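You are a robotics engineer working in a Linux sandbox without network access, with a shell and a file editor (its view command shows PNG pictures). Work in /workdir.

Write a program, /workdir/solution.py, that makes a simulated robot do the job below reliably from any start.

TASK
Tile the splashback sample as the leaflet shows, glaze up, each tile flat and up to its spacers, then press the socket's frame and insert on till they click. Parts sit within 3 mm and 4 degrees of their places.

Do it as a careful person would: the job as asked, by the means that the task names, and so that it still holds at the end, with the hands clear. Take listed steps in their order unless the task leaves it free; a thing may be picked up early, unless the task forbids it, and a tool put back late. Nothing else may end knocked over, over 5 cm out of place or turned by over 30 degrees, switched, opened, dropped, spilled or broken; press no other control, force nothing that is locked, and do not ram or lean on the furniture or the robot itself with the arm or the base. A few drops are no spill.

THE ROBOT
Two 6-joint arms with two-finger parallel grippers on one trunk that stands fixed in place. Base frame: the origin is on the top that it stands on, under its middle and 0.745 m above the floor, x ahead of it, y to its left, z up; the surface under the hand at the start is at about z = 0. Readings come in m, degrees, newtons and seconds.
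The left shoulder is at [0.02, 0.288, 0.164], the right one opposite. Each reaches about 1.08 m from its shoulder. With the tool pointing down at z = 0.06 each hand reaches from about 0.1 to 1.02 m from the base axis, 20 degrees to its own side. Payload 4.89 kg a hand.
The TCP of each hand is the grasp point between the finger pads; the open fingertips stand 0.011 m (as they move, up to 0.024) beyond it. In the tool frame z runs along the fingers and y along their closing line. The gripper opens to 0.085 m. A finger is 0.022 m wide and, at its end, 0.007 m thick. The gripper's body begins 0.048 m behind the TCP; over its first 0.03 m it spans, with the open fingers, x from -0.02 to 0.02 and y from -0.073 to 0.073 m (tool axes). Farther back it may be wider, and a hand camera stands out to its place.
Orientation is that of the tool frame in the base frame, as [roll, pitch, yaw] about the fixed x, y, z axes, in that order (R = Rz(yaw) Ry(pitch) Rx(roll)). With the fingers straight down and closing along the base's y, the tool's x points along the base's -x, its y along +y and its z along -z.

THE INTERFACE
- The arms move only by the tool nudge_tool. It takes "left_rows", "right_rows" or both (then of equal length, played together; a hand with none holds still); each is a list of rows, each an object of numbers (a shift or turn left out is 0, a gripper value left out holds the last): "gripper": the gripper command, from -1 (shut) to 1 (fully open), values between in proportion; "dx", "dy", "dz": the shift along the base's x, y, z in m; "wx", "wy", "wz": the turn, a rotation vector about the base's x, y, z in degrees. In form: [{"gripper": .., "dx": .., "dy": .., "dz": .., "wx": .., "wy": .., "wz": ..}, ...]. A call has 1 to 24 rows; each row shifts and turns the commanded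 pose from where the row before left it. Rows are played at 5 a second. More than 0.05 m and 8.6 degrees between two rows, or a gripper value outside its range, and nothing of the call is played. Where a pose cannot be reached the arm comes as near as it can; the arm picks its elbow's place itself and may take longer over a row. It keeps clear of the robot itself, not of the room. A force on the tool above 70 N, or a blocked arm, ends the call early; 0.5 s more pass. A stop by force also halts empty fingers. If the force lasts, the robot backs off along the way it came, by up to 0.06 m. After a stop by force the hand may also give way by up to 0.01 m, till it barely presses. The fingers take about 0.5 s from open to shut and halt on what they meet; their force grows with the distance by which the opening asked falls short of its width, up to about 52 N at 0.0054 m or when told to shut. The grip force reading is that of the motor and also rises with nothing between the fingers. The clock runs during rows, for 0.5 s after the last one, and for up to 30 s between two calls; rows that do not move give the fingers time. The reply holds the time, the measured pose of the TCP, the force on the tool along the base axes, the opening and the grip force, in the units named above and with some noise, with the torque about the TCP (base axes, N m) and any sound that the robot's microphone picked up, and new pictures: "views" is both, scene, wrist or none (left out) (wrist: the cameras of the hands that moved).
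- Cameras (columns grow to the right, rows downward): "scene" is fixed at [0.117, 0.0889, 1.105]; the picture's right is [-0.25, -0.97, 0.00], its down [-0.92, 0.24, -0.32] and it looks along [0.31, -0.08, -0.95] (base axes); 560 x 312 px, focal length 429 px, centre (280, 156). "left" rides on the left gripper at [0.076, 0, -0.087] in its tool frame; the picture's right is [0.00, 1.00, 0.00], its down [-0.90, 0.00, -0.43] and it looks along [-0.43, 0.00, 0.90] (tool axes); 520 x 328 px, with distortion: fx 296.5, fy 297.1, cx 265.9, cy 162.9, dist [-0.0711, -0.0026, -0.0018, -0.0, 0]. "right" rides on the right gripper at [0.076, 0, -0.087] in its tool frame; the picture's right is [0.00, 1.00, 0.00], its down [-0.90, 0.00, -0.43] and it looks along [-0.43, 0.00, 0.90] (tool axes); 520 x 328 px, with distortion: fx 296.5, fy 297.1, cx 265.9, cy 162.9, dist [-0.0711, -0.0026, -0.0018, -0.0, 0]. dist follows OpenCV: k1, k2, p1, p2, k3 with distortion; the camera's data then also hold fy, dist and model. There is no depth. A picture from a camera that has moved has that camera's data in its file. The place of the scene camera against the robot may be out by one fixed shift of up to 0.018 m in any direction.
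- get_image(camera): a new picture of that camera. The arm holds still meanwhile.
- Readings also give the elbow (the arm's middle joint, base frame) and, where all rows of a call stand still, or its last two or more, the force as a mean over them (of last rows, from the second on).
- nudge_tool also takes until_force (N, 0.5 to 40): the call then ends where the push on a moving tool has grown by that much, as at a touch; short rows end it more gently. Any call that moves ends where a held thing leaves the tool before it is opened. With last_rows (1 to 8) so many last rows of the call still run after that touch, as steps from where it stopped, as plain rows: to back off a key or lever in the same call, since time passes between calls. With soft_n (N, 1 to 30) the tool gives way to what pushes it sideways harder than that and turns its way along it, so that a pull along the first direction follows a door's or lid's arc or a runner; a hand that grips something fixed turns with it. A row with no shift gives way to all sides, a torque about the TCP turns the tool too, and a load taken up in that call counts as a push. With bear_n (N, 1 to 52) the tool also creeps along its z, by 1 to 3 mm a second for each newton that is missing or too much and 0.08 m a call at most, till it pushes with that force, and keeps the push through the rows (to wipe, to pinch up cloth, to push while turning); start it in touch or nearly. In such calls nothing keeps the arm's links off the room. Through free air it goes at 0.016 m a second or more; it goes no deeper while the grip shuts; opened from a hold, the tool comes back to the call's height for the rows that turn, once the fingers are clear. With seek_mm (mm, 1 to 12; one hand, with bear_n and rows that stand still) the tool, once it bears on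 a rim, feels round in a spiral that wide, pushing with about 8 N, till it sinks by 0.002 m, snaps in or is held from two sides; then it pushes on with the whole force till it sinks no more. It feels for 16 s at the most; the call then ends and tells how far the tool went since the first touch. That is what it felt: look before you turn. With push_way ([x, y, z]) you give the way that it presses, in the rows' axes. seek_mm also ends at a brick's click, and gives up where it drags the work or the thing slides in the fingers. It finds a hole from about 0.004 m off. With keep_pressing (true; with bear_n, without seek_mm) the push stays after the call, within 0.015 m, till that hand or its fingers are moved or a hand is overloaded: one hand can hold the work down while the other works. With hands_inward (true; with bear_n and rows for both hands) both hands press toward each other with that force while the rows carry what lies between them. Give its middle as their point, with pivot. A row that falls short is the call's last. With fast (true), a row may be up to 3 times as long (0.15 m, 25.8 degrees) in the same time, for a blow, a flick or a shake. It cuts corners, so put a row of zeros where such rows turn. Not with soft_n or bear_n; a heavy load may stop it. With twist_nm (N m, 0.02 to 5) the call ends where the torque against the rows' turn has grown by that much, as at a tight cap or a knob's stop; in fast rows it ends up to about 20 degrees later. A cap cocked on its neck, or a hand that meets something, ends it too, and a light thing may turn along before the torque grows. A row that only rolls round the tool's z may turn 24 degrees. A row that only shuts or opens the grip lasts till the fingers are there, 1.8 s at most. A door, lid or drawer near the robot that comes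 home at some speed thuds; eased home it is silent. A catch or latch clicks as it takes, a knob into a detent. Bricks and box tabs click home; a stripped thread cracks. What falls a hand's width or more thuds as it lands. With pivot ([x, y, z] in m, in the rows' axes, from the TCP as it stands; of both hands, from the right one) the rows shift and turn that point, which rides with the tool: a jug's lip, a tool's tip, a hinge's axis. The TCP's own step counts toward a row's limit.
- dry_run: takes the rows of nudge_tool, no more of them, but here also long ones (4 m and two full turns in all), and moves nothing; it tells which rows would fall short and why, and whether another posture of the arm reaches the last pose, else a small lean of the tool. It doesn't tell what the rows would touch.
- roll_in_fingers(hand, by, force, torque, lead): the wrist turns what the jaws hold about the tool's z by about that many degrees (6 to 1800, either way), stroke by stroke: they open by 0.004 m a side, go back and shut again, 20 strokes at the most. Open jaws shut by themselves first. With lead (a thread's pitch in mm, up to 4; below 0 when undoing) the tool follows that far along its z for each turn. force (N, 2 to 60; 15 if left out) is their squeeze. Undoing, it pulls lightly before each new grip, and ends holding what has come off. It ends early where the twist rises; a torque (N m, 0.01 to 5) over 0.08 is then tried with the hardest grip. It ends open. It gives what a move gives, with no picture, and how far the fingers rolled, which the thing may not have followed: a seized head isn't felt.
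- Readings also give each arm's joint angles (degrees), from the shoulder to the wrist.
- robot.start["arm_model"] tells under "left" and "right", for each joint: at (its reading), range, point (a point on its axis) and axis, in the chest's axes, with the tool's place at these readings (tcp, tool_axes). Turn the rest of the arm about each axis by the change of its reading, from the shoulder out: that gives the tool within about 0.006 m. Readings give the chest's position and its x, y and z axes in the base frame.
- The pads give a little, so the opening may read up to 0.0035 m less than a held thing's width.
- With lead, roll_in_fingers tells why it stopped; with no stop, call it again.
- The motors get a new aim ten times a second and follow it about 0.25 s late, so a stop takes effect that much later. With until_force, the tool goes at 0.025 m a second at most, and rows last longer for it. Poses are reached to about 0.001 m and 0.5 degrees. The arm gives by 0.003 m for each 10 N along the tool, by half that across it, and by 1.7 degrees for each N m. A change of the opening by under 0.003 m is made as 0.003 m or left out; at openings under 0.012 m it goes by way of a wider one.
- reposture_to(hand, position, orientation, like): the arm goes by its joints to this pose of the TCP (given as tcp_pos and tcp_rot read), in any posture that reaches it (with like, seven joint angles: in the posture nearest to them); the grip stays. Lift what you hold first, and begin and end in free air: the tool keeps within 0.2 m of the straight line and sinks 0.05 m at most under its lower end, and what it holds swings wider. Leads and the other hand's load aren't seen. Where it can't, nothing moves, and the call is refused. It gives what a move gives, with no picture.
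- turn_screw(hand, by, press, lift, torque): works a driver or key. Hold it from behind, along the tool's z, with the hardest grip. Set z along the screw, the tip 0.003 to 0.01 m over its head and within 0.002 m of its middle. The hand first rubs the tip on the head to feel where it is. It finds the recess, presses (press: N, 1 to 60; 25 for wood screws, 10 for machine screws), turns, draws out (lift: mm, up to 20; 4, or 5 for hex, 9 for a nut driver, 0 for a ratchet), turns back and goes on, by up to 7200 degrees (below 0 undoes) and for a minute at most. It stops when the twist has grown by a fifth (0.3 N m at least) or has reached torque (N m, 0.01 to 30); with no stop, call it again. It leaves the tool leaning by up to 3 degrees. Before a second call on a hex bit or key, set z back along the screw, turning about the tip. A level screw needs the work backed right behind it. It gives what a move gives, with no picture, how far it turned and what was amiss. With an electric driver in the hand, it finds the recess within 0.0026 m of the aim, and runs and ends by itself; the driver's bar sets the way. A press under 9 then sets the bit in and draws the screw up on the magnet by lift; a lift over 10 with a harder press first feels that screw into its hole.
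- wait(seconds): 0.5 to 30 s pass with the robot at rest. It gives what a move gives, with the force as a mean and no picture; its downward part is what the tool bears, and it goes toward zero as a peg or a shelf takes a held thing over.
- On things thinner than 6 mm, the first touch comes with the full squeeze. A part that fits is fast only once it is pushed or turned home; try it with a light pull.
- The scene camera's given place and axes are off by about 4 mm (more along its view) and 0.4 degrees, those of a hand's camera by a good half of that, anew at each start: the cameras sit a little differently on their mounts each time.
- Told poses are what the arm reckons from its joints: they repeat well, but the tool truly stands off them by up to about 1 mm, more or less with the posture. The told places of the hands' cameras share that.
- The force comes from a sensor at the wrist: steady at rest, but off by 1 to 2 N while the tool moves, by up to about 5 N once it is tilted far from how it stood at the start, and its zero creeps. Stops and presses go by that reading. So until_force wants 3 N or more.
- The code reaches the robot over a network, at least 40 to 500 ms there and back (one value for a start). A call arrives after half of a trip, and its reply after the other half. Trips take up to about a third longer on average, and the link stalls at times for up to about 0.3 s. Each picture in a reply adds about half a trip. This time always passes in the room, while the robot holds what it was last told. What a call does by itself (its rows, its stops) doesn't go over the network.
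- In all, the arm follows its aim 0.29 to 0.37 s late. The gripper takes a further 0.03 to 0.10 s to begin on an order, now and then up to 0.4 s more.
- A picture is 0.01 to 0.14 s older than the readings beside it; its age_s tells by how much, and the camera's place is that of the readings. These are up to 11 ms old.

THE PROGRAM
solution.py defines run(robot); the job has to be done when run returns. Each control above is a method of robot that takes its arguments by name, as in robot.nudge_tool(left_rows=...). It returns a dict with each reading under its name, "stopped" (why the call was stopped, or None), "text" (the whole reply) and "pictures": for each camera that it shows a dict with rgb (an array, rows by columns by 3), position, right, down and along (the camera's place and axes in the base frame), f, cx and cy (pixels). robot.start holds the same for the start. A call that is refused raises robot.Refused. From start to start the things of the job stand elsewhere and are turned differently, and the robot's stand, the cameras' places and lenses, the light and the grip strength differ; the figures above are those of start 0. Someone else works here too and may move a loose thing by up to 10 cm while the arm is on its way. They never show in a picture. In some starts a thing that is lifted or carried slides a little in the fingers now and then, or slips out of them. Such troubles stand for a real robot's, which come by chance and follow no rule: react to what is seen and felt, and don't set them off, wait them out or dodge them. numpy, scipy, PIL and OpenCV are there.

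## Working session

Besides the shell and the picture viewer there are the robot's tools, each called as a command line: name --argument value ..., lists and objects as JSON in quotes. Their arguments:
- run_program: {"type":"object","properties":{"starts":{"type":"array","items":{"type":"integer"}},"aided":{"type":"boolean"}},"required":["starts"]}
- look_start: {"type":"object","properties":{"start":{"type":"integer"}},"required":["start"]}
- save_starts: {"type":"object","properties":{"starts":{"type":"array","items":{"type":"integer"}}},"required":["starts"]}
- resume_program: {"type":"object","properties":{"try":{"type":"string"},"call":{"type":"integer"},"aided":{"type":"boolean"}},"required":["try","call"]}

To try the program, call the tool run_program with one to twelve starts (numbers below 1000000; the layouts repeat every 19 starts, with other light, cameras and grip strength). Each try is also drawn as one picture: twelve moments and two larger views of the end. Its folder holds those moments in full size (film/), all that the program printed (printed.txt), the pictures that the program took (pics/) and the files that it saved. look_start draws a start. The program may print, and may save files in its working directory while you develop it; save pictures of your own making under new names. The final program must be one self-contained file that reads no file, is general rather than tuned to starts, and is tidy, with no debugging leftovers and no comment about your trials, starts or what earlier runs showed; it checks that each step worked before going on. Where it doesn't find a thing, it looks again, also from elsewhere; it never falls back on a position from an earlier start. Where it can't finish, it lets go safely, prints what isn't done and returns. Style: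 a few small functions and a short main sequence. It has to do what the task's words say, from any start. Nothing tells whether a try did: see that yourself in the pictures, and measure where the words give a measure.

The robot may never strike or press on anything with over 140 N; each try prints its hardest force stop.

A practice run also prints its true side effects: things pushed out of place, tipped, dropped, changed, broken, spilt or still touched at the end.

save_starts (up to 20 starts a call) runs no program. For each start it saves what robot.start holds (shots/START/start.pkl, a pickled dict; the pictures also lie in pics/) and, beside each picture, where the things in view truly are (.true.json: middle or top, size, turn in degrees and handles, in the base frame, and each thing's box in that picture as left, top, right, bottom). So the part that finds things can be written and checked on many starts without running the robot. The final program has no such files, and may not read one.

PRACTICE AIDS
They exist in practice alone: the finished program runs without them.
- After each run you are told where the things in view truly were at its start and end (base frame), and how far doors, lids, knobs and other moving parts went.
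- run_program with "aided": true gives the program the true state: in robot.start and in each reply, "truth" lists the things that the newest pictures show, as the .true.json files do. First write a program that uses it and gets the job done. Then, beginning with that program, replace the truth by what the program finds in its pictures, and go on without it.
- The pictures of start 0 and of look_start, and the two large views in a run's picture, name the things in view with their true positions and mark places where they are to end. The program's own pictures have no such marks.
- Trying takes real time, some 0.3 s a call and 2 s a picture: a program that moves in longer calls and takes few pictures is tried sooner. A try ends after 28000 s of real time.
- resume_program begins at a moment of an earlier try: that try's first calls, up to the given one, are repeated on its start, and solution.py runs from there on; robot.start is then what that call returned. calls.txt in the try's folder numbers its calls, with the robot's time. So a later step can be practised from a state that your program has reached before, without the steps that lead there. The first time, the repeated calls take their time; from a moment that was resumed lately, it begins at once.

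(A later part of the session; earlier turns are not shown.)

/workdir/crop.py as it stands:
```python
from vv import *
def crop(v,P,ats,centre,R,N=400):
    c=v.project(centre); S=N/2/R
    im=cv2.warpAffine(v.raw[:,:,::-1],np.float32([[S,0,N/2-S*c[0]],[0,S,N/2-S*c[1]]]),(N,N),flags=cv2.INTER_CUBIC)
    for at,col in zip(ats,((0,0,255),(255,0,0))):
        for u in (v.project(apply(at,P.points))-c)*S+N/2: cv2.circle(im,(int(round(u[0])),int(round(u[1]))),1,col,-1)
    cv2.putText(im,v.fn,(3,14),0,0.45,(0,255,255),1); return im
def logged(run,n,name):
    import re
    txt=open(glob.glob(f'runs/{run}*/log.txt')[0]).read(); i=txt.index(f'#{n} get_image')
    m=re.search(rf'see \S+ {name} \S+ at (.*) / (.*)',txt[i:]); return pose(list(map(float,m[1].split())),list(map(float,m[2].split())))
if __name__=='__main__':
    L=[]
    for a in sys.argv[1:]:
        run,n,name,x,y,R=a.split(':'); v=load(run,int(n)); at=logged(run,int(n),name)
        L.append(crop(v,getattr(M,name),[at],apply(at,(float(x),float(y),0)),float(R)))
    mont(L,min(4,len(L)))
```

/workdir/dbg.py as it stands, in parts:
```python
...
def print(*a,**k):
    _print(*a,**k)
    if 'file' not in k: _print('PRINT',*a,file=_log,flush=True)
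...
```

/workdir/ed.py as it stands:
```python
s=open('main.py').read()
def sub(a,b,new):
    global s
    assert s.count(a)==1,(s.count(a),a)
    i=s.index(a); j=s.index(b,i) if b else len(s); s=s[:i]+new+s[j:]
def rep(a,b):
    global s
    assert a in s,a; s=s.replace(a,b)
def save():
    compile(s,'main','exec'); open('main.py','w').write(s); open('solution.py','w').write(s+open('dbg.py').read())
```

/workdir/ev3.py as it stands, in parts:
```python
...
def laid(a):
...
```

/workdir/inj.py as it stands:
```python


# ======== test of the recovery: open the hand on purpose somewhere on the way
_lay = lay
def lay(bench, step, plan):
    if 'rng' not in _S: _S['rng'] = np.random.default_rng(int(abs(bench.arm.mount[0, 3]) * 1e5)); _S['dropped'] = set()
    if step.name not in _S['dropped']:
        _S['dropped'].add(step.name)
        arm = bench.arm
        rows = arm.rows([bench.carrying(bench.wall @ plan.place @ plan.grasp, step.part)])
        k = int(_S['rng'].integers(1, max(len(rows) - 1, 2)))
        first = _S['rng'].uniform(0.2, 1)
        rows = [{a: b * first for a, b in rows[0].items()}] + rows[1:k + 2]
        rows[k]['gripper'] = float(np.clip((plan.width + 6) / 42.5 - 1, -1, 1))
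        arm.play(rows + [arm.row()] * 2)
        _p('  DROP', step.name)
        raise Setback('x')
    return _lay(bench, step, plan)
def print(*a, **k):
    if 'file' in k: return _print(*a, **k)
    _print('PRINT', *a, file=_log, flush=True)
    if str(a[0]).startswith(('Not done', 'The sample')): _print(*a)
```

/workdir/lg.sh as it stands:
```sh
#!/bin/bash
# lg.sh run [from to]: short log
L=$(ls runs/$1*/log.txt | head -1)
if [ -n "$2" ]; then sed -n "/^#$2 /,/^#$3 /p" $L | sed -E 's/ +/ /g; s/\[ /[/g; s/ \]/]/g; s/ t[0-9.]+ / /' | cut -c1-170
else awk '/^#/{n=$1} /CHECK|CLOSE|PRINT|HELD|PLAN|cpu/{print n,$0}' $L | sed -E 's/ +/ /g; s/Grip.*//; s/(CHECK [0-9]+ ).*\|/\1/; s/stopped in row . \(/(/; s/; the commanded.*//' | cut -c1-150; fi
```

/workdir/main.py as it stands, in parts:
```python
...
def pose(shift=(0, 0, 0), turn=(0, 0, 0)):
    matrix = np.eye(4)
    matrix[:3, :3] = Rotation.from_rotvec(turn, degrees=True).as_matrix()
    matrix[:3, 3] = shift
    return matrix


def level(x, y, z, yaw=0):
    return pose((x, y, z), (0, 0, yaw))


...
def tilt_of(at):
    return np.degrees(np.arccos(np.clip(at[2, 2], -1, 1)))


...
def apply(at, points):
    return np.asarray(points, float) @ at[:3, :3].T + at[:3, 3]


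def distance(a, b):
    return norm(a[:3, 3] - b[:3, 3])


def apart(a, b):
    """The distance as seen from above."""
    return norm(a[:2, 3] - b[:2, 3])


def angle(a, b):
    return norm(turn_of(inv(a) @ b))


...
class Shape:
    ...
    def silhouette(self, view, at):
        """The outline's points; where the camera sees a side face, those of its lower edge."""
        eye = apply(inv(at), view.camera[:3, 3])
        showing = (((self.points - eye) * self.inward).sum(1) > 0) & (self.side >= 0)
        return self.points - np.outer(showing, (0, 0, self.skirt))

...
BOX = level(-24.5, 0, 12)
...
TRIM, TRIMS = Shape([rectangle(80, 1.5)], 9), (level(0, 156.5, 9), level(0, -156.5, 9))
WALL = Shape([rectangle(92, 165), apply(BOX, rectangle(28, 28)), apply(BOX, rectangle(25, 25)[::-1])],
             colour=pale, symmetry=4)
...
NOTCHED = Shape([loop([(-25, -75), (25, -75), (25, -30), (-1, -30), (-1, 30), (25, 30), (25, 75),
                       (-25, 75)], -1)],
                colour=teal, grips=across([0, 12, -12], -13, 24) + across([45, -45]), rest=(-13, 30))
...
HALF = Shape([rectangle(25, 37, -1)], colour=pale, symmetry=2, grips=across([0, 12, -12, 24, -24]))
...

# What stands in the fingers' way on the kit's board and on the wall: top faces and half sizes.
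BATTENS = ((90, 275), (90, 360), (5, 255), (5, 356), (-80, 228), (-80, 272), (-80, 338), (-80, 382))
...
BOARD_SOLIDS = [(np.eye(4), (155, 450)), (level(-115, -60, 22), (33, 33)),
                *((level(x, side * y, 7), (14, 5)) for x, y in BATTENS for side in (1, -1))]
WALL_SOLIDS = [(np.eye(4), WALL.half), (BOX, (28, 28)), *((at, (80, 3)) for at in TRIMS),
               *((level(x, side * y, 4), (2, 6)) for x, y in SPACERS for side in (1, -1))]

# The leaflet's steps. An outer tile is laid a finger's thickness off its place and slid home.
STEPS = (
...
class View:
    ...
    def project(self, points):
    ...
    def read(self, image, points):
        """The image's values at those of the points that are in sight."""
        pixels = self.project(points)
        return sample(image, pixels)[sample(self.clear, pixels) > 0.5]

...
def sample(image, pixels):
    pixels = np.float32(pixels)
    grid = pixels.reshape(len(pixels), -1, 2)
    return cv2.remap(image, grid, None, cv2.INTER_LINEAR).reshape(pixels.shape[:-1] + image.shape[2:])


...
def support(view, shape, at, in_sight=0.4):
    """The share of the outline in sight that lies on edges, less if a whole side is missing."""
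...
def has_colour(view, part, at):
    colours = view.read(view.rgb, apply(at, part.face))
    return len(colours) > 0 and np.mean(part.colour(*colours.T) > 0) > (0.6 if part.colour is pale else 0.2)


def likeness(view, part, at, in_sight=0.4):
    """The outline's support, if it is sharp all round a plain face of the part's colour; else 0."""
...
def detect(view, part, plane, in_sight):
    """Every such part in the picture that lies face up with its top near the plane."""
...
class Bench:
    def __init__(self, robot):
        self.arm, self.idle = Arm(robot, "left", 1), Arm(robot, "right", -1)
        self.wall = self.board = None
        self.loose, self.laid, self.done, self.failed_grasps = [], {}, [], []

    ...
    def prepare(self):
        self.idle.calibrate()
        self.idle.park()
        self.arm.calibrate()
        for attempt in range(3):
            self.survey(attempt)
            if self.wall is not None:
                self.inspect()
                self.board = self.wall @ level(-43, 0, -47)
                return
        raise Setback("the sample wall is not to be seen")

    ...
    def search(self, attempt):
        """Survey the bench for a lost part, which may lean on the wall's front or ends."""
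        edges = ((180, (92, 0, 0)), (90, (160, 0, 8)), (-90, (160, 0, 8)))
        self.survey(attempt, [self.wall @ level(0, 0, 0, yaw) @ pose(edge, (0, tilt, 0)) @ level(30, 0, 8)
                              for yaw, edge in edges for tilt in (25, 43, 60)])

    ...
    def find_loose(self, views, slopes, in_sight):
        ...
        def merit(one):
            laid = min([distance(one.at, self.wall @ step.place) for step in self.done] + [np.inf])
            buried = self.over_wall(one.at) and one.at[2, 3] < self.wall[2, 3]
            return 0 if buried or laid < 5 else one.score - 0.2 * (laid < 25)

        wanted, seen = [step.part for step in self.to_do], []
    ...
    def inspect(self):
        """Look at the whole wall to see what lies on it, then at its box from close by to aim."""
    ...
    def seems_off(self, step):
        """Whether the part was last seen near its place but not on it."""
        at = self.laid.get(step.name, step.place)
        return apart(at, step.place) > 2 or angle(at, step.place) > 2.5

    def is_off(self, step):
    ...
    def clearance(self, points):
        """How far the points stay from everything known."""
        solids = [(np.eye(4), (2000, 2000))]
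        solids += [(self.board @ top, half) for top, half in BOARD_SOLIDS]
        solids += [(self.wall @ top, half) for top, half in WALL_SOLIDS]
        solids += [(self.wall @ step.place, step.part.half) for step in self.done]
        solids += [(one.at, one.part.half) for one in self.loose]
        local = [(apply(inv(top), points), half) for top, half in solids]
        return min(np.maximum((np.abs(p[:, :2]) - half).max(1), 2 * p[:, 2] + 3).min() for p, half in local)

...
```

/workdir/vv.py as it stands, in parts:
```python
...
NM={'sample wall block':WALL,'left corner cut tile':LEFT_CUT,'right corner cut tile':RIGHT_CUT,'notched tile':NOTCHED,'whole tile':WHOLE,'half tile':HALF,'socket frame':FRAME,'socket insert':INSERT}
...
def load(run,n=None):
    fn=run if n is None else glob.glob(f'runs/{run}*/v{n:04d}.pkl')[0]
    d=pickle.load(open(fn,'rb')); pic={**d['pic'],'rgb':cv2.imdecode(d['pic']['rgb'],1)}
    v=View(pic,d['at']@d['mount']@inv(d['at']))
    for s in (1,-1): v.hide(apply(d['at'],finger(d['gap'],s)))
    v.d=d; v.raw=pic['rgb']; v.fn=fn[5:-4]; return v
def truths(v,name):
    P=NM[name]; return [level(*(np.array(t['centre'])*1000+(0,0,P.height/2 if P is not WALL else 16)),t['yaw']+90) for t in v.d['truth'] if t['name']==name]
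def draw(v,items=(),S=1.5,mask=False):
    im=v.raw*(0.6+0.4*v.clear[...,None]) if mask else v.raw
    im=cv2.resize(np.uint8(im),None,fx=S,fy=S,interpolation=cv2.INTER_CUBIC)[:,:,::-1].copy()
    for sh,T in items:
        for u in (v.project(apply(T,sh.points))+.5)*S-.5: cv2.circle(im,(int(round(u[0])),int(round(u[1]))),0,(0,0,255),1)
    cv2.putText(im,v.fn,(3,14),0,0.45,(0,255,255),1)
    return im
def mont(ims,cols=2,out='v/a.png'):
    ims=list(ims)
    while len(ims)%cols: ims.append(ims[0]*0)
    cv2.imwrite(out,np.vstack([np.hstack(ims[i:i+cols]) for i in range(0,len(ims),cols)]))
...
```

```bash
cd /workdir && grep -E "look<survey|LOOSE HALF" runs/018_start49/log.txt | head -32 | awk '{printf "%s | ",$0}' | sed 's/ get_image look<survey//g; s/  */ /g'; python3 vv.py 2 1.3 018_start49:349,352,358,364; python3 - <<'EOF'
import cv2
a=cv2.imread('/workdir/runs/018_start55/film/03_145s.png'); print(a.shape); b=cv2.imread('/workdir/v/a.png')
h,w=a.shape[:2]; c=a[h//2:,w//2:]; c=cv2.resize(c,(b.shape[1]//2,b.shape[0]//2),interpolation=cv2.INTER_CUBIC); b[b.shape[0]//2:,b.shape[1]//2:]=c; cv2.imwrite('/workdir/v/a.png',b)
EOF
```

```text
#22 | #25 | #28 | #31 | #34 | LOOSE HALF 0.87 194.8 168.3 96.2 / -23.8 -0.1 53.5 | LOOSE HALF 0.86 255.1 259.4 22.5 / 0.0 0.0 -0.0 | LOOSE HALF 0.86 255.2 369.5 22.6 / 0.0 0.0 -0.2 | LOOSE HALF 0.86 254.7 -241.3 23.6 / 0.0 0.0 0.0 | #349 | #352 | #355 | #358 | #361 | LOOSE HALF 0.87 193.0 121.9 92.1 / 23.5 3.2 -45.1 | #375 | #378 | #381 | #384 | #387 | LOOSE HALF 0.87 255.5 -349.3 23.8 / -0.0 -0.0 -179.9 | (400, 640, 3)
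```

View /workdir/v/a.png

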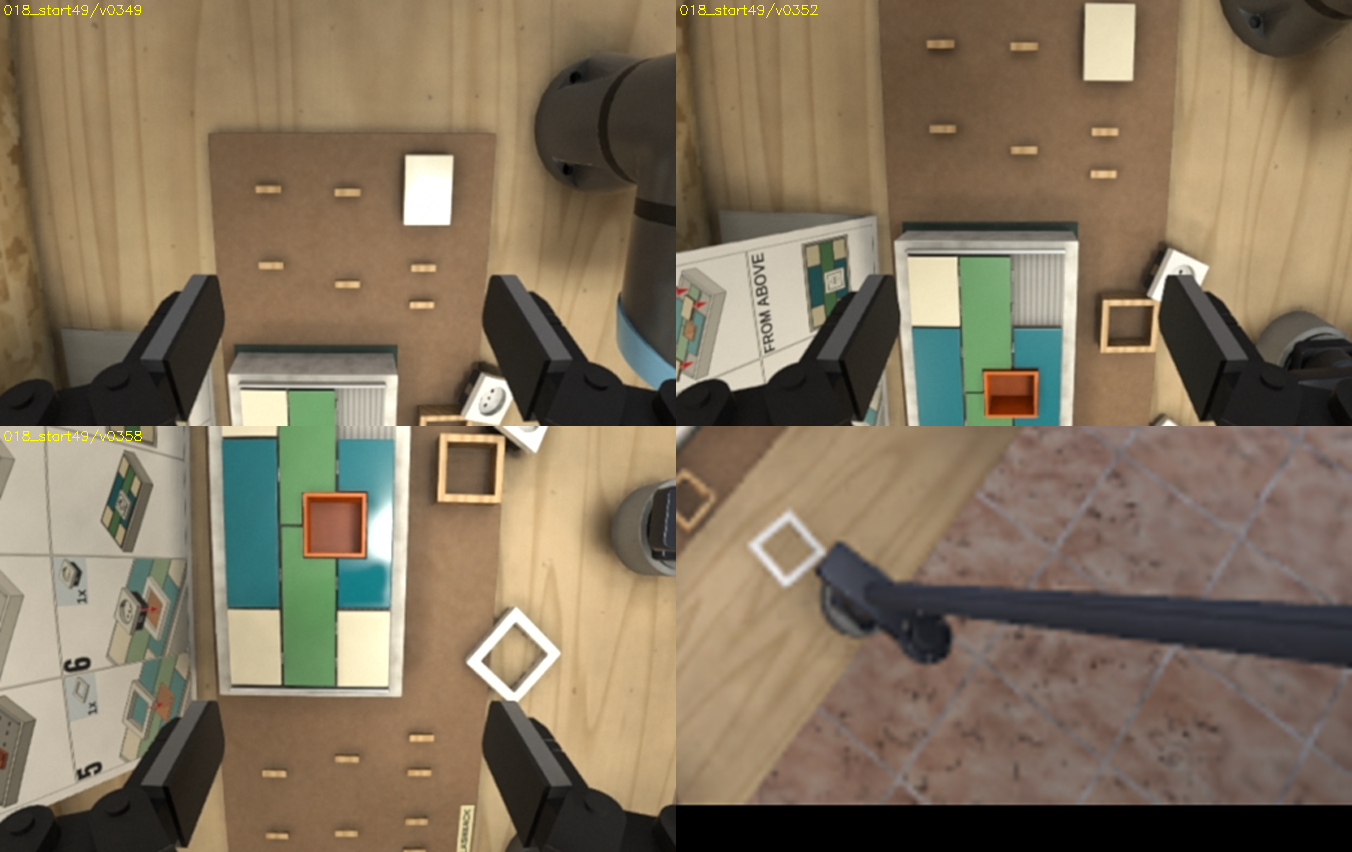

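```bash
cd /workdir && python3 - <<'EOF'
from ed import *
sub("# What stands in the fingers' way","# The leaflet's steps.",'''# What stands in the hand's way, as top faces with their half sizes: round the robot, and round the wall.
BENCH_SOLIDS = [(np.eye(4), (2000, 2000)), (level(0, 0, 125), (85, 45)), (level(0, 0, 1100), (40, 40))]
BOARD = level(-43, 0, -47)
BATTENS = ((90, 275), (90, 360), (5, 255), (5, 356), (-80, 228), (-80, 272), (-80, 338), (-80, 382))
SPACERS = ((26.5, 45), (26.5, 125), (-26.5, 52), (-26.5, 95), (-26.5, 130))
KIT_SOLIDS = [(BOARD, (155, 450)), (BOARD @ level(-115, -60, 22), (33, 33)),
              *((BOARD @ level(x, side * y, 7), (14, 5)) for x, y in BATTENS for side in (1, -1)),
              (np.eye(4), WALL.half), (BOX, (28, 28)), *((at, (80, 3)) for at in TRIMS),
              *((level(x, side * y, 4), (2, 6)) for x, y in SPACERS for side in (1, -1))]

''')
rep("self.wall = self.board = None","self.wall = None")
rep("""                self.inspect()
                self.board = self.wall @ level(-43, 0, -47)
                return
""","""                return self.inspect()
""")
rep("""        solids = [(np.eye(4), (2000, 2000))]
        solids += [(self.board @ top, half) for top, half in BOARD_SOLIDS]
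        solids += [(self.wall @ top, half) for top, half in WALL_SOLIDS]
""","""        solids = BENCH_SOLIDS + [(self.wall @ top, half) for top, half in KIT_SOLIDS]
""")
rep("""            return 0 if buried or laid < 5 else one.score - 0.2 * (laid < 25)
""","""            afloat = self.clearance(apply(one.at, one.part.points - (0, 0, one.part.height))) > 40
            return 0 if buried or afloat or laid < 5 else one.score - 0.2 * (laid < 25)
""")
rep('''        """Whether the part was last seen near its place but not on it."""
        at = self.laid.get(step.name, step.place)
        return apart(at, step.place) > 2 or angle(at, step.place) > 2.5
''','''        """Whether the part was last seen off its place; a margin is kept while tiles are being laid."""
        at = self.laid.get(step.name, step.place)
        mm, degrees = (3, 4) if any(other.clicks for other in self.done) else (2, 2.5)
        return apart(at, step.place) > mm or angle(at, step.place) > degrees
''')
save()
EOF
cat main.py dbg.py inj.py > solution.py
```

```text
(no output)
```

run_program --starts '[55,40,46,3]' --aided true

```text
start 55: the program ran to its end; ended at 2042 s after 1079 calls; force stops 0; side effects: none; picture: runs/019_start55/film.png
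truly, at the start (base frame, m): sample wall block middle [0.428, 0.11, 0.04], turned -90.0 degrees; left corner cut tile middle [0.475, 0.415, 0.02], turned -90.0 degrees; right corner cut tile middle [0.475, -0.195, 0.02], turned -90.0 degrees; whole tile middle [0.39, 0.415, 0.02], turned -90.0 degrees; notched tile middle [0.39, -0.195, 0.02], turned -90.0 degrees; half tile middle [0.305, 0.47, 0.02], turned -90.0 degrees; half tile middle [0.305, 0.36, 0.02], turned -90.0 degrees; half tile middle [0.305, -0.14, 0.02], turned -90.0 degrees; half tile middle [0.305, -0.25, 0.02], turned -90.0 degrees; socket frame middle [0.117, 0.005, 0.005], turned -100.0 degrees; socket insert middle [0.25, 0.182, 0.024], turned -29.0 degrees; splashback leaflet middle [0.653, 0.085, 0.133], turned -90.0 degrees
truly, at the end (base frame, m): sample wall block middle [0.428, 0.11, 0.04], turned -90.0 degrees; left corner cut tile middle [0.428, 0.187, 0.06], turned -90.0 degrees; right corner cut tile middle [0.428, 0.032, 0.06], turned -90.0 degrees; whole tile middle [0.48, 0.11, 0.06], turned -90.0 degrees; notched tile middle [0.375, 0.111, 0.06], turned -90.0 degrees; half tile middle [0.305, 0.47, 0.02], turned -90.0 degrees; half tile middle [0.376, 0.225, 0.06], turned -90.0 degrees; half tile middle [0.48, 0.224, 0.06], turned -90.0 degrees; half tile middle [0.48, -0.007, 0.06], turned -90.0 degrees; socket frame middle [0.117, 0.005, 0.005], turned -100.0 degrees; socket insert middle [0.25, 0.182, 0.024], turned -29.0 degrees; tiling kit board middle [0.385, 0.11, 0.016], turned -90.0 degrees; splashback leaflet middle [0.653, 0.085, 0.133], turned -90.0 degrees
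Not done: back right half tile, front right half tile, socket frame, socket insert

start 40: the program ran to its end; ended at 2033 s after 1046 calls; force stops 0; side effects: none; picture: runs/019_start40/film.png
truly, at the start (base frame, m): sample wall block middle [0.395, -0.034, 0.04], turned -87.0 degrees; left corner cut tile middle [0.428, 0.272, 0.02], turned -87.0 degrees; right corner cut tile middle [0.456, -0.337, 0.02], turned -87.0 degrees; whole tile middle [0.343, 0.269, 0.02], turned -87.0 degrees; notched tile middle [0.371, -0.341, 0.02], turned -87.0 degrees; half tile middle [0.256, 0.32, 0.02], turned -87.0 degrees; half tile middle [0.261, 0.21, 0.02], turned -87.0 degrees; half tile middle [0.283, -0.29, 0.02], turned -87.0 degrees; half tile middle [0.288, -0.4, 0.02], turned -87.0 degrees; socket frame middle [0.144, 0.223, 0.01], turned 63.0 degrees; socket insert middle [0.223, 0.124, 0.024], turned -178.0 degrees; splashback leaflet middle [0.643, -0.04, 0.133], turned -90.0 degrees; tiling kit board middle [0.352, -0.036, 0.016], turned -87.0 degrees
truly, at the end (base frame, m): sample wall block middle [0.396, -0.034, 0.04], turned -87.0 degrees; left corner cut tile middle [0.393, 0.042, 0.06], turned -87.0 degrees; right corner cut tile middle [0.399, -0.11, 0.06], turned -87.0 degrees; whole tile middle [0.448, -0.031, 0.06], turned -87.0 degrees; notched tile middle [0.342, -0.037, 0.06], turned -87.0 degrees; half tile middle [0.338, 0.077, 0.06], turned -87.0 degrees; half tile middle [0.443, 0.083, 0.06], turned -88.0 degrees; half tile middle [0.453, -0.146, 0.06], turned -87.0 degrees; half tile middle [0.348, -0.15, 0.06], turned -87.0 degrees; socket frame middle [0.371, -0.035, 0.069], turned 93.0 degrees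; socket insert middle [0.371, -0.035, 0.063], turned -87.0 degrees; tiling kit board middle [0.352, -0.036, 0.016], turned -87.0 degrees; splashback leaflet middle [0.643, -0.04, 0.133], turned -90.0 degrees
The sample is tiled and the socket is on.

start 46: the program ran to its end; ended at 1770 s after 904 calls; force stops 0; side effects: none; picture: runs/019_start46/film.png
truly, at the start (base frame, m): sample wall block middle [0.378, 0.01, 0.04], turned -90.0 degrees; left corner cut tile middle [0.425, 0.315, 0.02], turned -90.0 degrees; right corner cut tile middle [0.425, -0.295, 0.02], turned -90.0 degrees; whole tile middle [0.34, 0.315, 0.02], turned -90.0 degrees; notched tile middle [0.34, -0.295, 0.02], turned -90.0 degrees; half tile middle [0.255, 0.37, 0.02], turned -90.0 degrees; half tile middle [0.255, 0.26, 0.02], turned -90.0 degrees; half tile middle [0.255, -0.24, 0.02], turned -90.0 degrees; half tile middle [0.255, -0.35, 0.02], turned -90.0 degrees; socket frame middle [0.1, 0.176, 0.005], turned 79.0 degrees; socket insert middle [0.154, -0.077, 0.019], turned 97.0 degrees; splashback leaflet middle [0.6, -0.02, 0.133], turned -90.0 degrees; tiling kit board middle [0.335, 0.01, 0.016], turned -90.0 degrees
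truly, at the end (base frame, m): sample wall block middle [0.378, 0.01, 0.04], turned -90.0 degrees; left corner cut tile middle [0.378, 0.088, 0.06], turned -90.0 degrees; right corner cut tile middle [0.379, -0.066, 0.06], turned -90.0 degrees; whole tile middle [0.431, 0.011, 0.06], turned -90.0 degrees; notched tile middle [0.326, 0.011, 0.06], turned -90.0 degrees; half tile middle [0.326, 0.125, 0.06], turned -90.0 degrees; half tile middle [0.431, 0.124, 0.06], turned -90.0 degrees; half tile middle [0.431, -0.104, 0.06], turned -90.0 degrees; half tile middle [0.326, -0.104, 0.06], turned -90.0 degrees; socket frame middle [0.354, 0.01, 0.069], turned 90.0 degrees; socket insert middle [0.354, 0.01, 0.063], turned 90.0 degrees; tiling kit board middle [0.335, 0.01, 0.016], turned -90.0 degrees; splashback leaflet middle [0.6, -0.02, 0.133], turned -90.0 degrees
The sample is tiled and the socket is on.

start 3: the program ran to its end; ended at 1033 s after 552 calls; force stops 0; side effects: none; picture: runs/019_start3/film.png
truly, at the start (base frame, m): sample wall block middle [0.406, 0.025, 0.04], turned -90.0 degrees; left corner cut tile middle [0.45, 0.33, 0.02], turned -90.0 degrees; right corner cut tile middle [0.455, -0.28, 0.02], turned -90.0 degrees; whole tile middle [0.365, 0.329, 0.02], turned -90.0 degrees; notched tile middle [0.37, -0.281, 0.02], turned -90.0 degrees; half tile middle [0.28, 0.384, 0.02], turned -90.0 degrees; half tile middle [0.281, 0.274, 0.02], turned -90.0 degrees; half tile middle [0.285, -0.226, 0.02], turned -90.0 degrees; half tile middle [0.286, -0.336, 0.02], turned -90.0 degrees; socket frame middle [0.238, 0.06, 0.014], turned 167.0 degrees; socket insert middle [0.222, -0.139, 0.024], turned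 -109.0 degrees; splashback leaflet middle [0.646, 0.108, 0.133], turned -87.0 degrees; tiling kit board middle [0.363, 0.024, 0.016], turned -90.0 degrees
truly, at the end (base frame, m): sample wall block middle [0.406, 0.025, 0.04], turned -90.0 degrees; left corner cut tile middle [0.405, 0.102, 0.06], turned -90.0 degrees; right corner cut tile middle [0.406, -0.052, 0.06], turned -89.0 degrees; whole tile middle [0.365, 0.329, 0.02], turned -90.0 degrees; notched tile middle [0.362, -0.182, 0.046], turned -87.0 degrees; half tile middle [0.28, 0.384, 0.02], turned -90.0 degrees; half tile middle [0.281, 0.274, 0.02], turned -90.0 degrees; half tile middle [0.285, -0.226, 0.02], turned -90.0 degrees; half tile middle [0.286, -0.336, 0.02], turned -90.0 degrees; socket frame middle [0.238, 0.06, 0.014], turned 167.0 degrees; socket insert middle [0.222, -0.139, 0.024], turned -109.0 degrees; tiling kit board middle [0.363, 0.024, 0.016], turned -90.0 degrees; splashback leaflet middle [0.646, 0.108, 0.133], turned -87.0 degrees
Not done: notched tile, whole tile, back left half tile, front left half tile, back right half tile, front right half tile, socket frame, socket insert
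```

```bash
cd /workdir && cat > drops.py <<'EOF'
import sys,re,glob
for run in sys.argv[1:]:
  for fn in sorted(glob.glob(f'runs/{run}*/log.txt')):
    print(fn); n='';want=None;out=[]
    for l in open(fn):
        if l[0]=='#': n=l.split()[0]
        if 'DROP' in l or ('PRINT' in l and ('left the tool' in l or 'slipped' in l)):
            name=l.split(None,1)[1].split(':')[0].strip(); want='half tile' if 'half' in name else name; out.append(f'\n {n} {name}:')
        elif want and f'TRUE {want}' in l and not re.search(r', 0\.06\) \S+ 0$',l.strip()): out.append(l.split(want)[1].strip()); want=None
        elif 'PRINT' in l and ': x' not in l:
            m=l.split(': ',1)[-1].strip()[:38]
            if not out or m not in out[-1]: out.append(f'[{n} {m}]')
            else: out[-1]+='+'
        elif 'HELD' in l: want=None
    print(' '.join(out)[1:])
EOF
python3 drops.py 019
```

```text
runs/019_start3/log.txt
 #54 left corner cut tile: (0.446, 0.305, 0.02) -86.0 5 
 #134 right corner cut tile: (0.43, -0.215, 0.017) -97.0 10 [#160 it is not to be seen] [#193 the fingers did not get round it] 
 #267 notched tile: (0.362, -0.182, 0.046) -87.0 26 [#297 it is no longer where it was seen]++++++++ [#550 gave up on the notched tile] [#552 notched tile, whole tile, back left ha]
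runs/019_start40/log.txt
 #51 left corner cut tile: (0.432, 0.272, 0.02) -87.0 0 
 #87 left corner cut tile: (0.404, 0.149, 0.054) -94.0 32 [#113 it is not to be seen] 
 #199 right corner cut tile: (0.432, -0.287, 0.018) -89.0 12 [#225 it is not to be seen]+ 
 #332 notched tile: (0.348, -0.18, 0.067) -87.0 6 
 #419 whole tile: (0.382, 0.182, 0.043) -90.0 24 
 #455 whole tile: (0.414, 0.122, 0.069) -87.0 0 
 #532 back left half tile: (0.322, 0.172, 0.014) -87.0 2 [#602 it does not go down into its place] 
 #642 front left half tile: (0.284, -0.283, 0.02) -87.0 0 
 #726 back right half tile: (0.316, -0.268, 0.017) -93.0 9 
 #813 front right half tile: (0.299, -0.345, 0.02) -87.0 0 
 #900 socket frame: (0.252, 0.097, 0.053) 34.0 10 
 #980 socket insert: (0.331, 0.02, 0.085) -100.0 17 [#1046 PRINT The sample is tiled and the sock]
runs/019_start46/log.txt
 #56 left corner cut tile: (0.405, 0.207, 0.048) -93.0 28 
 #144 right corner cut tile: (0.404, -0.209, 0.043) -93.0 23 
 #245 notched tile: (0.322, -0.107, 0.066) -89.0 4 
 #331 whole tile: (0.359, 0.266, 0.019) -88.0 14 
 #414 back left half tile: (0.272, 0.251, 0.019) -90.0 15 
 #514 front left half tile: (0.264, 0.319, 0.02) -85.0 0 
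 #592 back right half tile: (0.337, -0.174, 0.04) -90.0 50 
 #681 front right half tile: (0.281, -0.238, 0.018) -90.0 11 
 #768 socket frame: (0.115, 0.167, 0.005) 81.0 0 
 #840 socket insert: (0.2, -0.056, 0.046) 90.0 0 [#904 PRINT The sample is tiled and the sock]
runs/019_start55/log.txt
 #52 left corner cut tile: (0.45, 0.313, 0.047) -97.0 26 
 #143 right corner cut tile: (0.468, -0.158, 0.02) -90.0 0 
 #220 notched tile: (0.369, -0.072, 0.053) -68.0 33 
 #308 whole tile: (0.393, 0.405, 0.02) -90.0 0 
 #396 back left half tile: (0.417, 0.297, 0.038) -90.0 46 [#464 the right hand fell short of its goal] 
 #510 front left half tile: (0.427, 0.291, 0.041) -90.0 53 
 #630 back right half tile: (0.338, -0.22, 0.017) -97.0 10 [#712 no hand can get at it] [#739 the right hand fell short of its goal] [#780 it is not to be seen] [#821 the right hand fell short of its goal] [#856 it is not to be seen]+++++ [#1077 gave up on the front right half tile] [#1079 back right half tile, front right half]
```

```bash
cd /workdir && ./lg.sh 019_start3 289 298 | grep -v LOOSE; ./lg.sh 019_start55 | sed -n '/^#712/,/^#900/p' | head -30; ./lg.sh 019_start55 735 740 | grep -v LOOSE;  ./lg.sh 019_start55 460 465
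```

```text
#289 go<survey<search r5 [339.4 250.2 319.6] [-179.9 -15. -89.9] F [0.2 -0.6 0.2] g 85.1 0.2 
#290 get_image look<survey
 TARGET 362.2 -183.0 47.8 / 25.8 -0.0 2.9
#291 dry r every row is in reach
 PLAN right ('notched tile', 4, 0) 8.6 12.9 59 at 362.2 -183.0 47.8 / 25.8 -0.0 2.9
#292 go<approach<pick r17 [366.5 -258.5 98.9] [-179.3 25.6 -87.1] F [-0.2 -0.9 0.7] g 85.1 0.0 
#293 get_image look<approach<pick
#294 jaws<pick r2 [366.5 -258.5 99.1] [-179.3 25.6 -87.1] F [-0.4 -0.8 0.5] g 59.2 0.1 
#295 go<pick r2 [366.4 -251.6 89.4] [179.5 25.5 -86.7] F [0.6 -1.2 0.6] g 59.2 0.0 
#296 feel<pick r7 {'until_force': 6} [365.4 -237.3 59.2] [179.5 25.5 -86.6] F [-0.4 -1.1 -0.4] g 59.2 0.0 
#297 get_image look<pick
 see pick<install NOTCHED 0.84 at 362.4 -183.2 49.5 / 25.5 1.2 3.4
PRINT notched tile: it is no longer where it was seen
#298 jaws<let_go r2 [365.5 -237.3 59.2] [179.5 25.5 -86.6] F [-0.3 -1.3 -0.3] g 64.5 0.1 
#712 CHECK 7  7: unseen
#712 PRINT front right half tile: no hand can get at it
#719 CHECK 7  7: unseen
#738 PLAN right ('front right half tile', 1, 0) 2.4 21.6 59 at 305.1 464.8 28.5 / 0.0 0.0 179.9
#739 PRINT front right half tile: the right hand fell short of its goal
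#746 CHECK 7  7: unseen
#771 CHECK 7  7: unseen
#772 PLAN left ('front right half tile', 0, 0) 0.5 48.0 59 at 465.9 213.7 97.5 / -13.2 10.8 175.9
#775 PLAN left ('front right half tile', 0, 0) 3.9 2.9 59 at 376.7 228.1 67.4 / -2.1 -3.8 1.1
#778 PLAN left ('front right half tile', 0, 0) 0.9 41.3 59 at 255.0 188.1 48.1 / 16.6 0.8 -34.2
#780 PRINT front right half tile: it is not to be seen
#787 CHECK 7  7: unseen
#812 CHECK 7  7: unseen
#820 PLAN right ('front right half tile', 3, 0) 6.4 14.9 59 at 305.1 470.6 23.3 / 0.0 0.0 180.0
#821 PRINT front right half tile: the right hand fell short of its goal
#828 CHECK 7  7: unseen
#845 PLAN right ('front right half tile', 4, 0) 9.1 6.0 59 at 272.5 49.1 29.2 / -24.6 -23.0 88.0
#848 PLAN right ('front right half tile', 0, 0) 38.4 -2.0 54 at 369.5 -2.2 58.2 / -0.0 -0.0 -0.6
#851 PLAN right ('front right half tile', 0, 0) 0.5 7.9 59 at 281.1 43.8 42.0 / -12.4 5.8 4.0
#854 PLAN right ('front right half tile', 1, 0) 8.3 2.9 54 at 143.2 2.2 26.7 / 1.3 4.2 -10.5
#856 PRINT front right half tile: it is not to be seen
#863 CHECK 7  7: unseen
#888 CHECK 7  7: unseen
#889 PLAN left ('front right half tile', 0, 0) 0.5 19.1 59 at 472.3 216.2 85.6 / -9.1 -13.5 -3.9
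#892 PLAN left ('front right half tile', 0, 0) 0.4 43.4 59 at 382.4 232.7 88.6 / -0.0 0.0 0.0
#895 PLAN left ('front right half tile', 0, 0) 0.4 44.9 59 at 470.2 230.0 89.4 / 0.0 0.0 -0.2
#898 PLAN left ('front right half tile', 0, 0) 0.4 48.9 59 at 386.5 243.7 92.2 / -0.4 -1.2 0.2
#901 PLAN left ('front right half tile', 0, 0) 0.4 45.5 59 at 470.4 231.8 89.7 / -0.0 0.0 -0.2
#904 PLAN left ('front right half tile', 0, 0) 0.4 48.1 59 at 386.5 244.3 91.7 / -0.9 -0.9 0.5
#906 PRINT front right half tile: it is not to be seen
#735 get_image look<survey
 TARGET 305.1 464.8 28.5 / 0.0 0.0 179.9
#736 dry r right hand would fall short: row 1, 2, 3 (row 1: joint 3 at its end (1 is at the shoulder); short by 0.044 m a
#737 dry r right hand would fall short: row 5, 6, 7 (row 5: joint 3 at its end (1 is at the shoulder); short by 0.019 m a
#738 dry r every row is in reach
 PLAN right ('front right half tile', 1, 0) 2.4 21.6 59 at 305.1 464.8 28.5 / 0.0 0.0 179.9
#739 go<approach<pick r10 [310.3 414.9 183.2] [180. -2.6 -89.9] F [0.5 -1.8 0.7] g 84.7 0.1 {'right hand out of reach, approached as far as the arm can': 'row 6 (row 6: j
PRINT front right half tile: the right hand fell short of its goal
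#740 jaws<let_go r2 [310.7 415. 183.5] [180. -2.6 -89.9] F [0.4 -2. 0.9] g 84.7 0.1 
#460 get_image look<inspect
 see see_wall WALL 1.00 at 427.9 109.3 55.1 / -0.0 0.0 0.1
 CHECK 4 0: 0.4 1.4 -0.2 / 0.0 -0.0 -0.3 | 1: 0.4 -0.8 -0.1 / -0.1 0.0 0.1 | 2: 0.3 0.6 -0.1 / -0.2 -0.1 -0.1 | 3: -0.3 1.1 -0.4 / 0.2 0.6 -0.1 | 4: -0.6 -0.1 -0.3 / -0.4
 TARGET 304.8 465.5 28.2 / 0.0 -0.0 -179.9
#461 dry r right hand would fall short: row 1, 2, 3 (row 1: joint 3 at its end (1 is at the shoulder); short by 0.014 m a
#462 dry r right hand would fall short: row 5, 6, 7 (row 5: joint 3 at its end (1 is at the shoulder); short by 0.014 m a
#463 dry r every row is in reach
 PLAN right ('front left half tile', 1, 0) 2.4 20.9 59 at 304.8 465.5 28.2 / 0.0 -0.0 -179.9
#464 go<approach<pick r12 [309.7 438.4 154.] [-179.8 0.1 -89.9] F [0.4 -1.2 0.6] g 85.1 0.1 {'right hand out of reach, approached as far as the arm can': 'row 9 (row 9: j
PRINT front left half tile: the right hand fell short of its goal
#465 jaws<let_go r2 [309.7 438.2 154.1] [-179.8 0. -89.9] F [0.3 -1. 0.4] g 85.1 0.0 
```

```bash
cd /workdir && cat > t1.py <<'EOF'
from vv import *
from crop import logged
v=load('019_start3',297); at=logged('019_start3',297,'NOTCHED'); part=NOTCHED
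print(has_colour(v,part,at), support(v,part,at), likeness(v,part,at))
L=[draw(v,[(part,at)],1.3)]
for n,T in ((891,pose((382.4,232.7,88.6))),(894,pose((470.2,230,89.4))),(777,pose((255,188.1,48.1),(16.6,0.8,-34.2)))):
    v=load('019_start55',n); L.append(draw(v,[(HALF,T)],1.3)); print(support(v,HALF,T),likeness(v,HALF,T))
mont(L)
EOF
python3 t1.py
```

```text
True 0.8370720093841241 0.0
0.9666666666666667 0.9666666666666667
0.967741935483871 0.967741935483871
1.0 1.0
```

View /workdir/v/a.png

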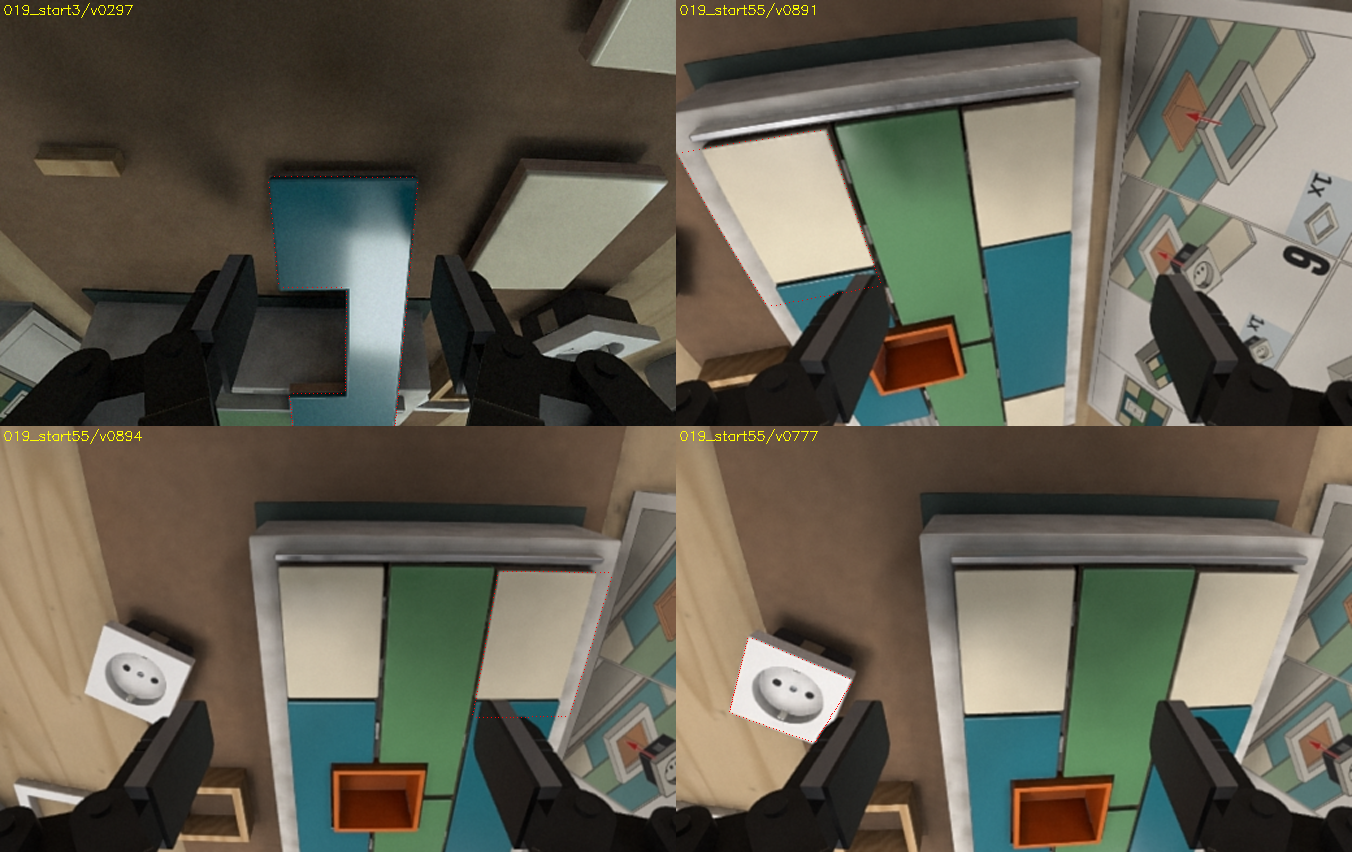

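```bash
cd /workdir && nproc && cat > ds.py <<'EOF'
from vv import *
import re,random,multiprocessing as mp
cv2.setNumThreads(1)
NAME={id(v):k for k,v in NM.items()}
def raw_like(view,part,at,in_sight=0.4):
    s=support(view,part,at,in_sight); return s if s and has_colour(view,part,at) else 0
def job(a):
    fn,kind=a; M.likeness=raw_like; v=load(fn); out=[]; rng=random.Random(fn)
    W=truths(v,'sample wall block')
    for name,part in list(NM.items())[1:]:
        planes=[level(0,0,22),level(0,0,64)]
        if kind=='survey' and W: sl=[W[0]@level(0,0,0,yaw)@pose(e,(0,t,0))@level(30,0,8) for yaw,e in ((180,(92,0,0)),(90,(160,0,8)),(-90,(160,0,8))) for t in (25,43,60)]
        elif kind=='survey': sl=[]
        else: sl=[v.d['at']@pose((0,0,65),(0,180,0))@pose(turn=(x,y,0)) for x,y in ((0,0),(20,0),(-20,0),(0,20),(0,-20))]
        planes+= sl if part is HALF else rng.sample(sl,min(1,len(sl)))
        T=truths(v,name); got=[]
        for pl in planes:
            for o in detect(v,part,pl,0.8 if kind=='survey' else 0.6):
                if any(distance(o.at,g)<3 for g in got): continue
                got.append(o.at); d=min([distance(o.at,t) for t in T]+[999]); out.append((fn,kind,name,o.at,d))
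    return out
if __name__=='__main__':
    J=[]
    for lg in sorted(glob.glob('runs/01[5-9]*/log.txt')):
        L=[(lg[:-7]+f'v{int(n):04d}.pkl',k) for n,k in re.findall(r'#(\d+) get_image look<(survey|approach)',open(lg).read())]
        random.seed(1); J+=random.sample(L,min(len(L),45 if '019' in lg else 12))
    print(len(J))
    R=sum(mp.Pool().map(job,J,1),[]); pickle.dump(R,open('ds.pkl','wb')); print(len(R))
EOF
time timeout 560 python3 ds.py
```

```text
2
396
real	9m20.006s
user	0m0.522s
sys	0m0.115s
```

```bash
cd /workdir && pkill -f ds.py; export OMP_NUM_THREADS=1 OPENBLAS_NUM_THREADS=1; time python3 ds.py
```

```text
396
Still running in the background as job /tmp/bash_jobs.1000/966f8056d1a9 (pid 6062).
```

```bash
cd /workdir && cat /tmp/bash_jobs.1000/966f8056d1a9/std*; cat > st.py <<'EOF'
from vv import *
R=pickle.load(open('ds.pkl','rb')); last=None; out=[]
def inner(part,m):
    P=np.array([(x,y,part.points[0,2]) for x in np.arange(-40,41,2.) for y in np.arange(-74,75,2.)])
    d=norm(P[:,None]-part.points,axis=2); k=d.argmin(1)
    return P[(d.min(1)>m)&(((P-part.points[k])*part.inward[k]).sum(1)>0)&(np.abs(P[:,:2])<part.half).all(1)]
I={k:inner(p,4.5) for k,p in NM.items()}
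for fn,kind,name,at,d in R:
    if fn!=last: v=load(fn); last=fn
    part=NM[name]
    pixels=v.project(apply(at,[part.points,part.silhouette(v,at)]))[:,part.side>=0]
    outline=sample(v.slope+255*(v.blown+1-v.clear),pixels).max(0)
    face=v.read(v.slope,apply(at,part.face)); full=v.read(v.slope,apply(at,I[name]))
    out.append((fn,kind,name,at,d,support(v,part,at),np.percentile(outline,12),np.percentile(face,80),np.percentile(full,97),np.percentile(full,50),np.percentile(outline,35)))
pickle.dump(out,open('st.pkl','wb'))
EOF
python3 st.py; cat > st2.py <<'EOF'
from vv import *
np.set_printoptions(precision=2)
S=pickle.load(open('st.pkl','rb'))
for name in list(NM)[1:]:
    A=np.array([s[4:] for s in S if s[2]==name]); T=A[:,0]<7; F=A[:,0]>14
    print(name,'true',T.sum(),'false',F.sum())
    for lab,x in (('old',A[:,2]/(A[:,3]+.1)),('o12/f97',A[:,2]/(A[:,4]+.1)),('o12/f50',A[:,2]/(A[:,5]+.1))):
        print('  ',lab,'T',np.percentile(x[T],[0,1,3,10,50]),'F',np.percentile(x[F],[50,80,90,97,99,100]) if F.any() else '')
EOF
python3 st2.py
```

```text
real	18m2.193s
user	35m48.153s
sys	0m0.353s
396
5263
left corner cut tile true 116 false 79
   old T [0.   0.   0.   2.51 4.54] F [0.   1.52 2.85 6.54 7.78 8.81]
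   o12/f97 T [0.   0.   0.   1.04 3.3 ] F [0.   0.44 1.44 1.84 3.62 6.57]
   o12/f50 T [0.   0.   0.   3.93 7.28] F [ 0.    2.26  7.35 11.14 13.19 16.79]
right corner cut tile true 128 false 88
   old T [0.   0.   1.61 2.57 4.82] F [0.   2.52 3.22 5.62 6.64 6.88]
   o12/f97 T [0.   0.   0.26 1.73 3.3 ] F [0.   0.43 0.92 1.7  1.98 3.36]
   o12/f50 T [0.   0.   3.29 4.95 8.52] F [0.   3.01 5.21 8.36 9.13 9.62]
notched tile true 141 false 0
   old T [0.   0.   0.   1.19 5.19] F 
   o12/f97 T [0.   0.   0.   0.62 2.81] F 
   o12/f50 T [0.   0.   0.   3.16 9.6 ] F 
whole tile true 101 false 149
   old T [0.   0.   0.   1.89 5.46] F [1.69 2.97 3.7  4.94 6.08 6.64]
   o12/f97 T [0.   0.   0.   1.14 4.34] F [0.23 0.34 0.41 0.7  0.91 4.33]
   o12/f50 T [0.   0.   0.   5.55 9.49] F [ 2.95  5.16  6.47  9.98 14.64 21.15]
half tile true 540 false 3204
   old T [ 0.    0.    0.    1.14 20.24] F [ 0.66  1.8   4.3   9.87 29.19 68.97]
   o12/f97 T [ 0.    0.    0.    1.61 14.34] F [ 0.23  0.73  1.01  4.05 16.85 53.75]
   o12/f50 T [ 0.    0.    0.    4.9  32.92] F [  1.2    4.02   9.63  21.37  52.7  183.76]
socket frame true 72 false 225
   old T [ 0.69  3.26  8.33  9.55 21.59] F [ 0.31  0.48  0.56  0.93 15.08 21.76]
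   o12/f97 T [ 0.17  0.75  1.85  6.47 15.27] F [ 0.15  0.29  0.36  0.46  4.18 13.86]
   o12/f50 T [ 0.99  5.55 11.5  14.71 31.61] F [ 0.58  0.82  1.    4.77 24.23 41.49]
socket insert true 167 false 27
   old T [ 0.    0.7   1.15  8.9  23.08] F [ 0.26  1.05  3.72 11.65 24.46 30.86]
   o12/f97 T [ 0.    0.42  0.83  8.58 20.17] F [0.18 0.61 0.77 0.98 1.24 1.38]
   o12/f50 T [ 0.    6.74 17.   23.77 37.65] F [ 0.62  3.44  8.41 16.92 33.86 42.33]
```

```bash
cd /workdir && sed -i 's/outline=sample(v.slope+255\*(v.blown+1-v.clear),pixels).max(0)/outline=sample(v.slope+255*v.blown,pixels).max(0)[sample(v.clear,pixels[0])>0.5]/' st.py && python3 st.py && python3 st2.py | grep -v f50; cat > st3.py <<'EOF'
from vv import *
from crop import crop
S=pickle.load(open('st.pkl','rb'))
def show(sel,n=12):
    L=[]
    for s in sel[:n]:
        v=load(s[0]); P=NM[s[2]]; px=v.project(apply(s[3],P.points)); im=crop(v,P,[s[3]],s[3][:3,3],np.ptp(px,axis=0).max()*0.7,230); cv2.putText(im,f'{s[4]:.0f} {s[6]/(s[8]+.1):.1f} z{s[3][2,3]:.0f} t{tilt_of(s[3]):.0f}',(3,222),0,0.5,(0,255,255),1); L.append(im)
    return L
import random; random.seed(0); random.shuffle(S)
r=lambda s:s[6]/(s[8]+.1)
a=[s for s in S if s[2]=='half tile' and s[4]>14 and r(s)>2]; b=[s for s in S if s[2] in('half tile','socket frame','socket insert') and s[4]<7 and r(s)<2]
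print(len(a),len(b)); mont(show(a)+show(b),6)
EOF
python3 st3.py
```

```text
left corner cut tile true 116 false 79
   old T [0.33 1.48 2.46 2.76 4.84] F [ 4.73  7.34  8.06 12.29 12.81 13.73]
   o12/f97 T [0.08 0.31 1.   1.96 3.46] F [ 1.72  3.52  5.75  9.89 10.16 10.72]
right corner cut tile true 128 false 88
   old T [1.24 1.78 2.19 2.63 4.9 ] F [ 4.61  6.96  8.07 12.49 12.97 14.27]
   o12/f97 T [0.22 0.4  0.89 1.86 3.34] F [ 1.69  3.41  5.8   9.9  10.19 10.74]
notched tile true 141 false 0
   old T [0.6  0.74 1.2  1.64 5.47] F 
   o12/f97 T [0.14 0.33 0.62 0.84 3.6 ] F 
whole tile true 101 false 149
   old T [0.77 0.78 1.85 3.68 5.69] F [1.49 2.8  3.66 4.65 6.08 6.64]
   o12/f97 T [0.67 0.85 1.07 1.28 4.61] F [0.23 0.35 0.42 0.71 0.92 4.33]
half tile true 540 false 3204
   old T [ 0.02  0.07  0.5   5.69 20.76] F [ 0.66  1.73  4.31  9.79 20.53 66.37]
   o12/f97 T [ 0.02  0.07  0.25  3.13 14.66] F [ 0.24  0.72  1.02  3.82 12.49 51.73]
socket frame true 72 false 225
   old T [ 0.69  3.26  8.33  9.55 21.13] F [ 0.31  0.49  0.58  1.13 15.12 21.76]
   o12/f97 T [ 0.17  0.75  1.85  6.47 15.19] F [ 0.15  0.3   0.37  0.48  4.21 13.86]
socket insert true 167 false 27
   old T [ 0.21  1.02  1.28  9.   23.08] F [ 0.26  1.05  3.72 11.14 22.74 28.54]
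   o12/f97 T [ 0.2   0.61  0.89  9.53 20.42] F [0.18 0.61 0.77 0.96 1.17 1.27]
146 41
```

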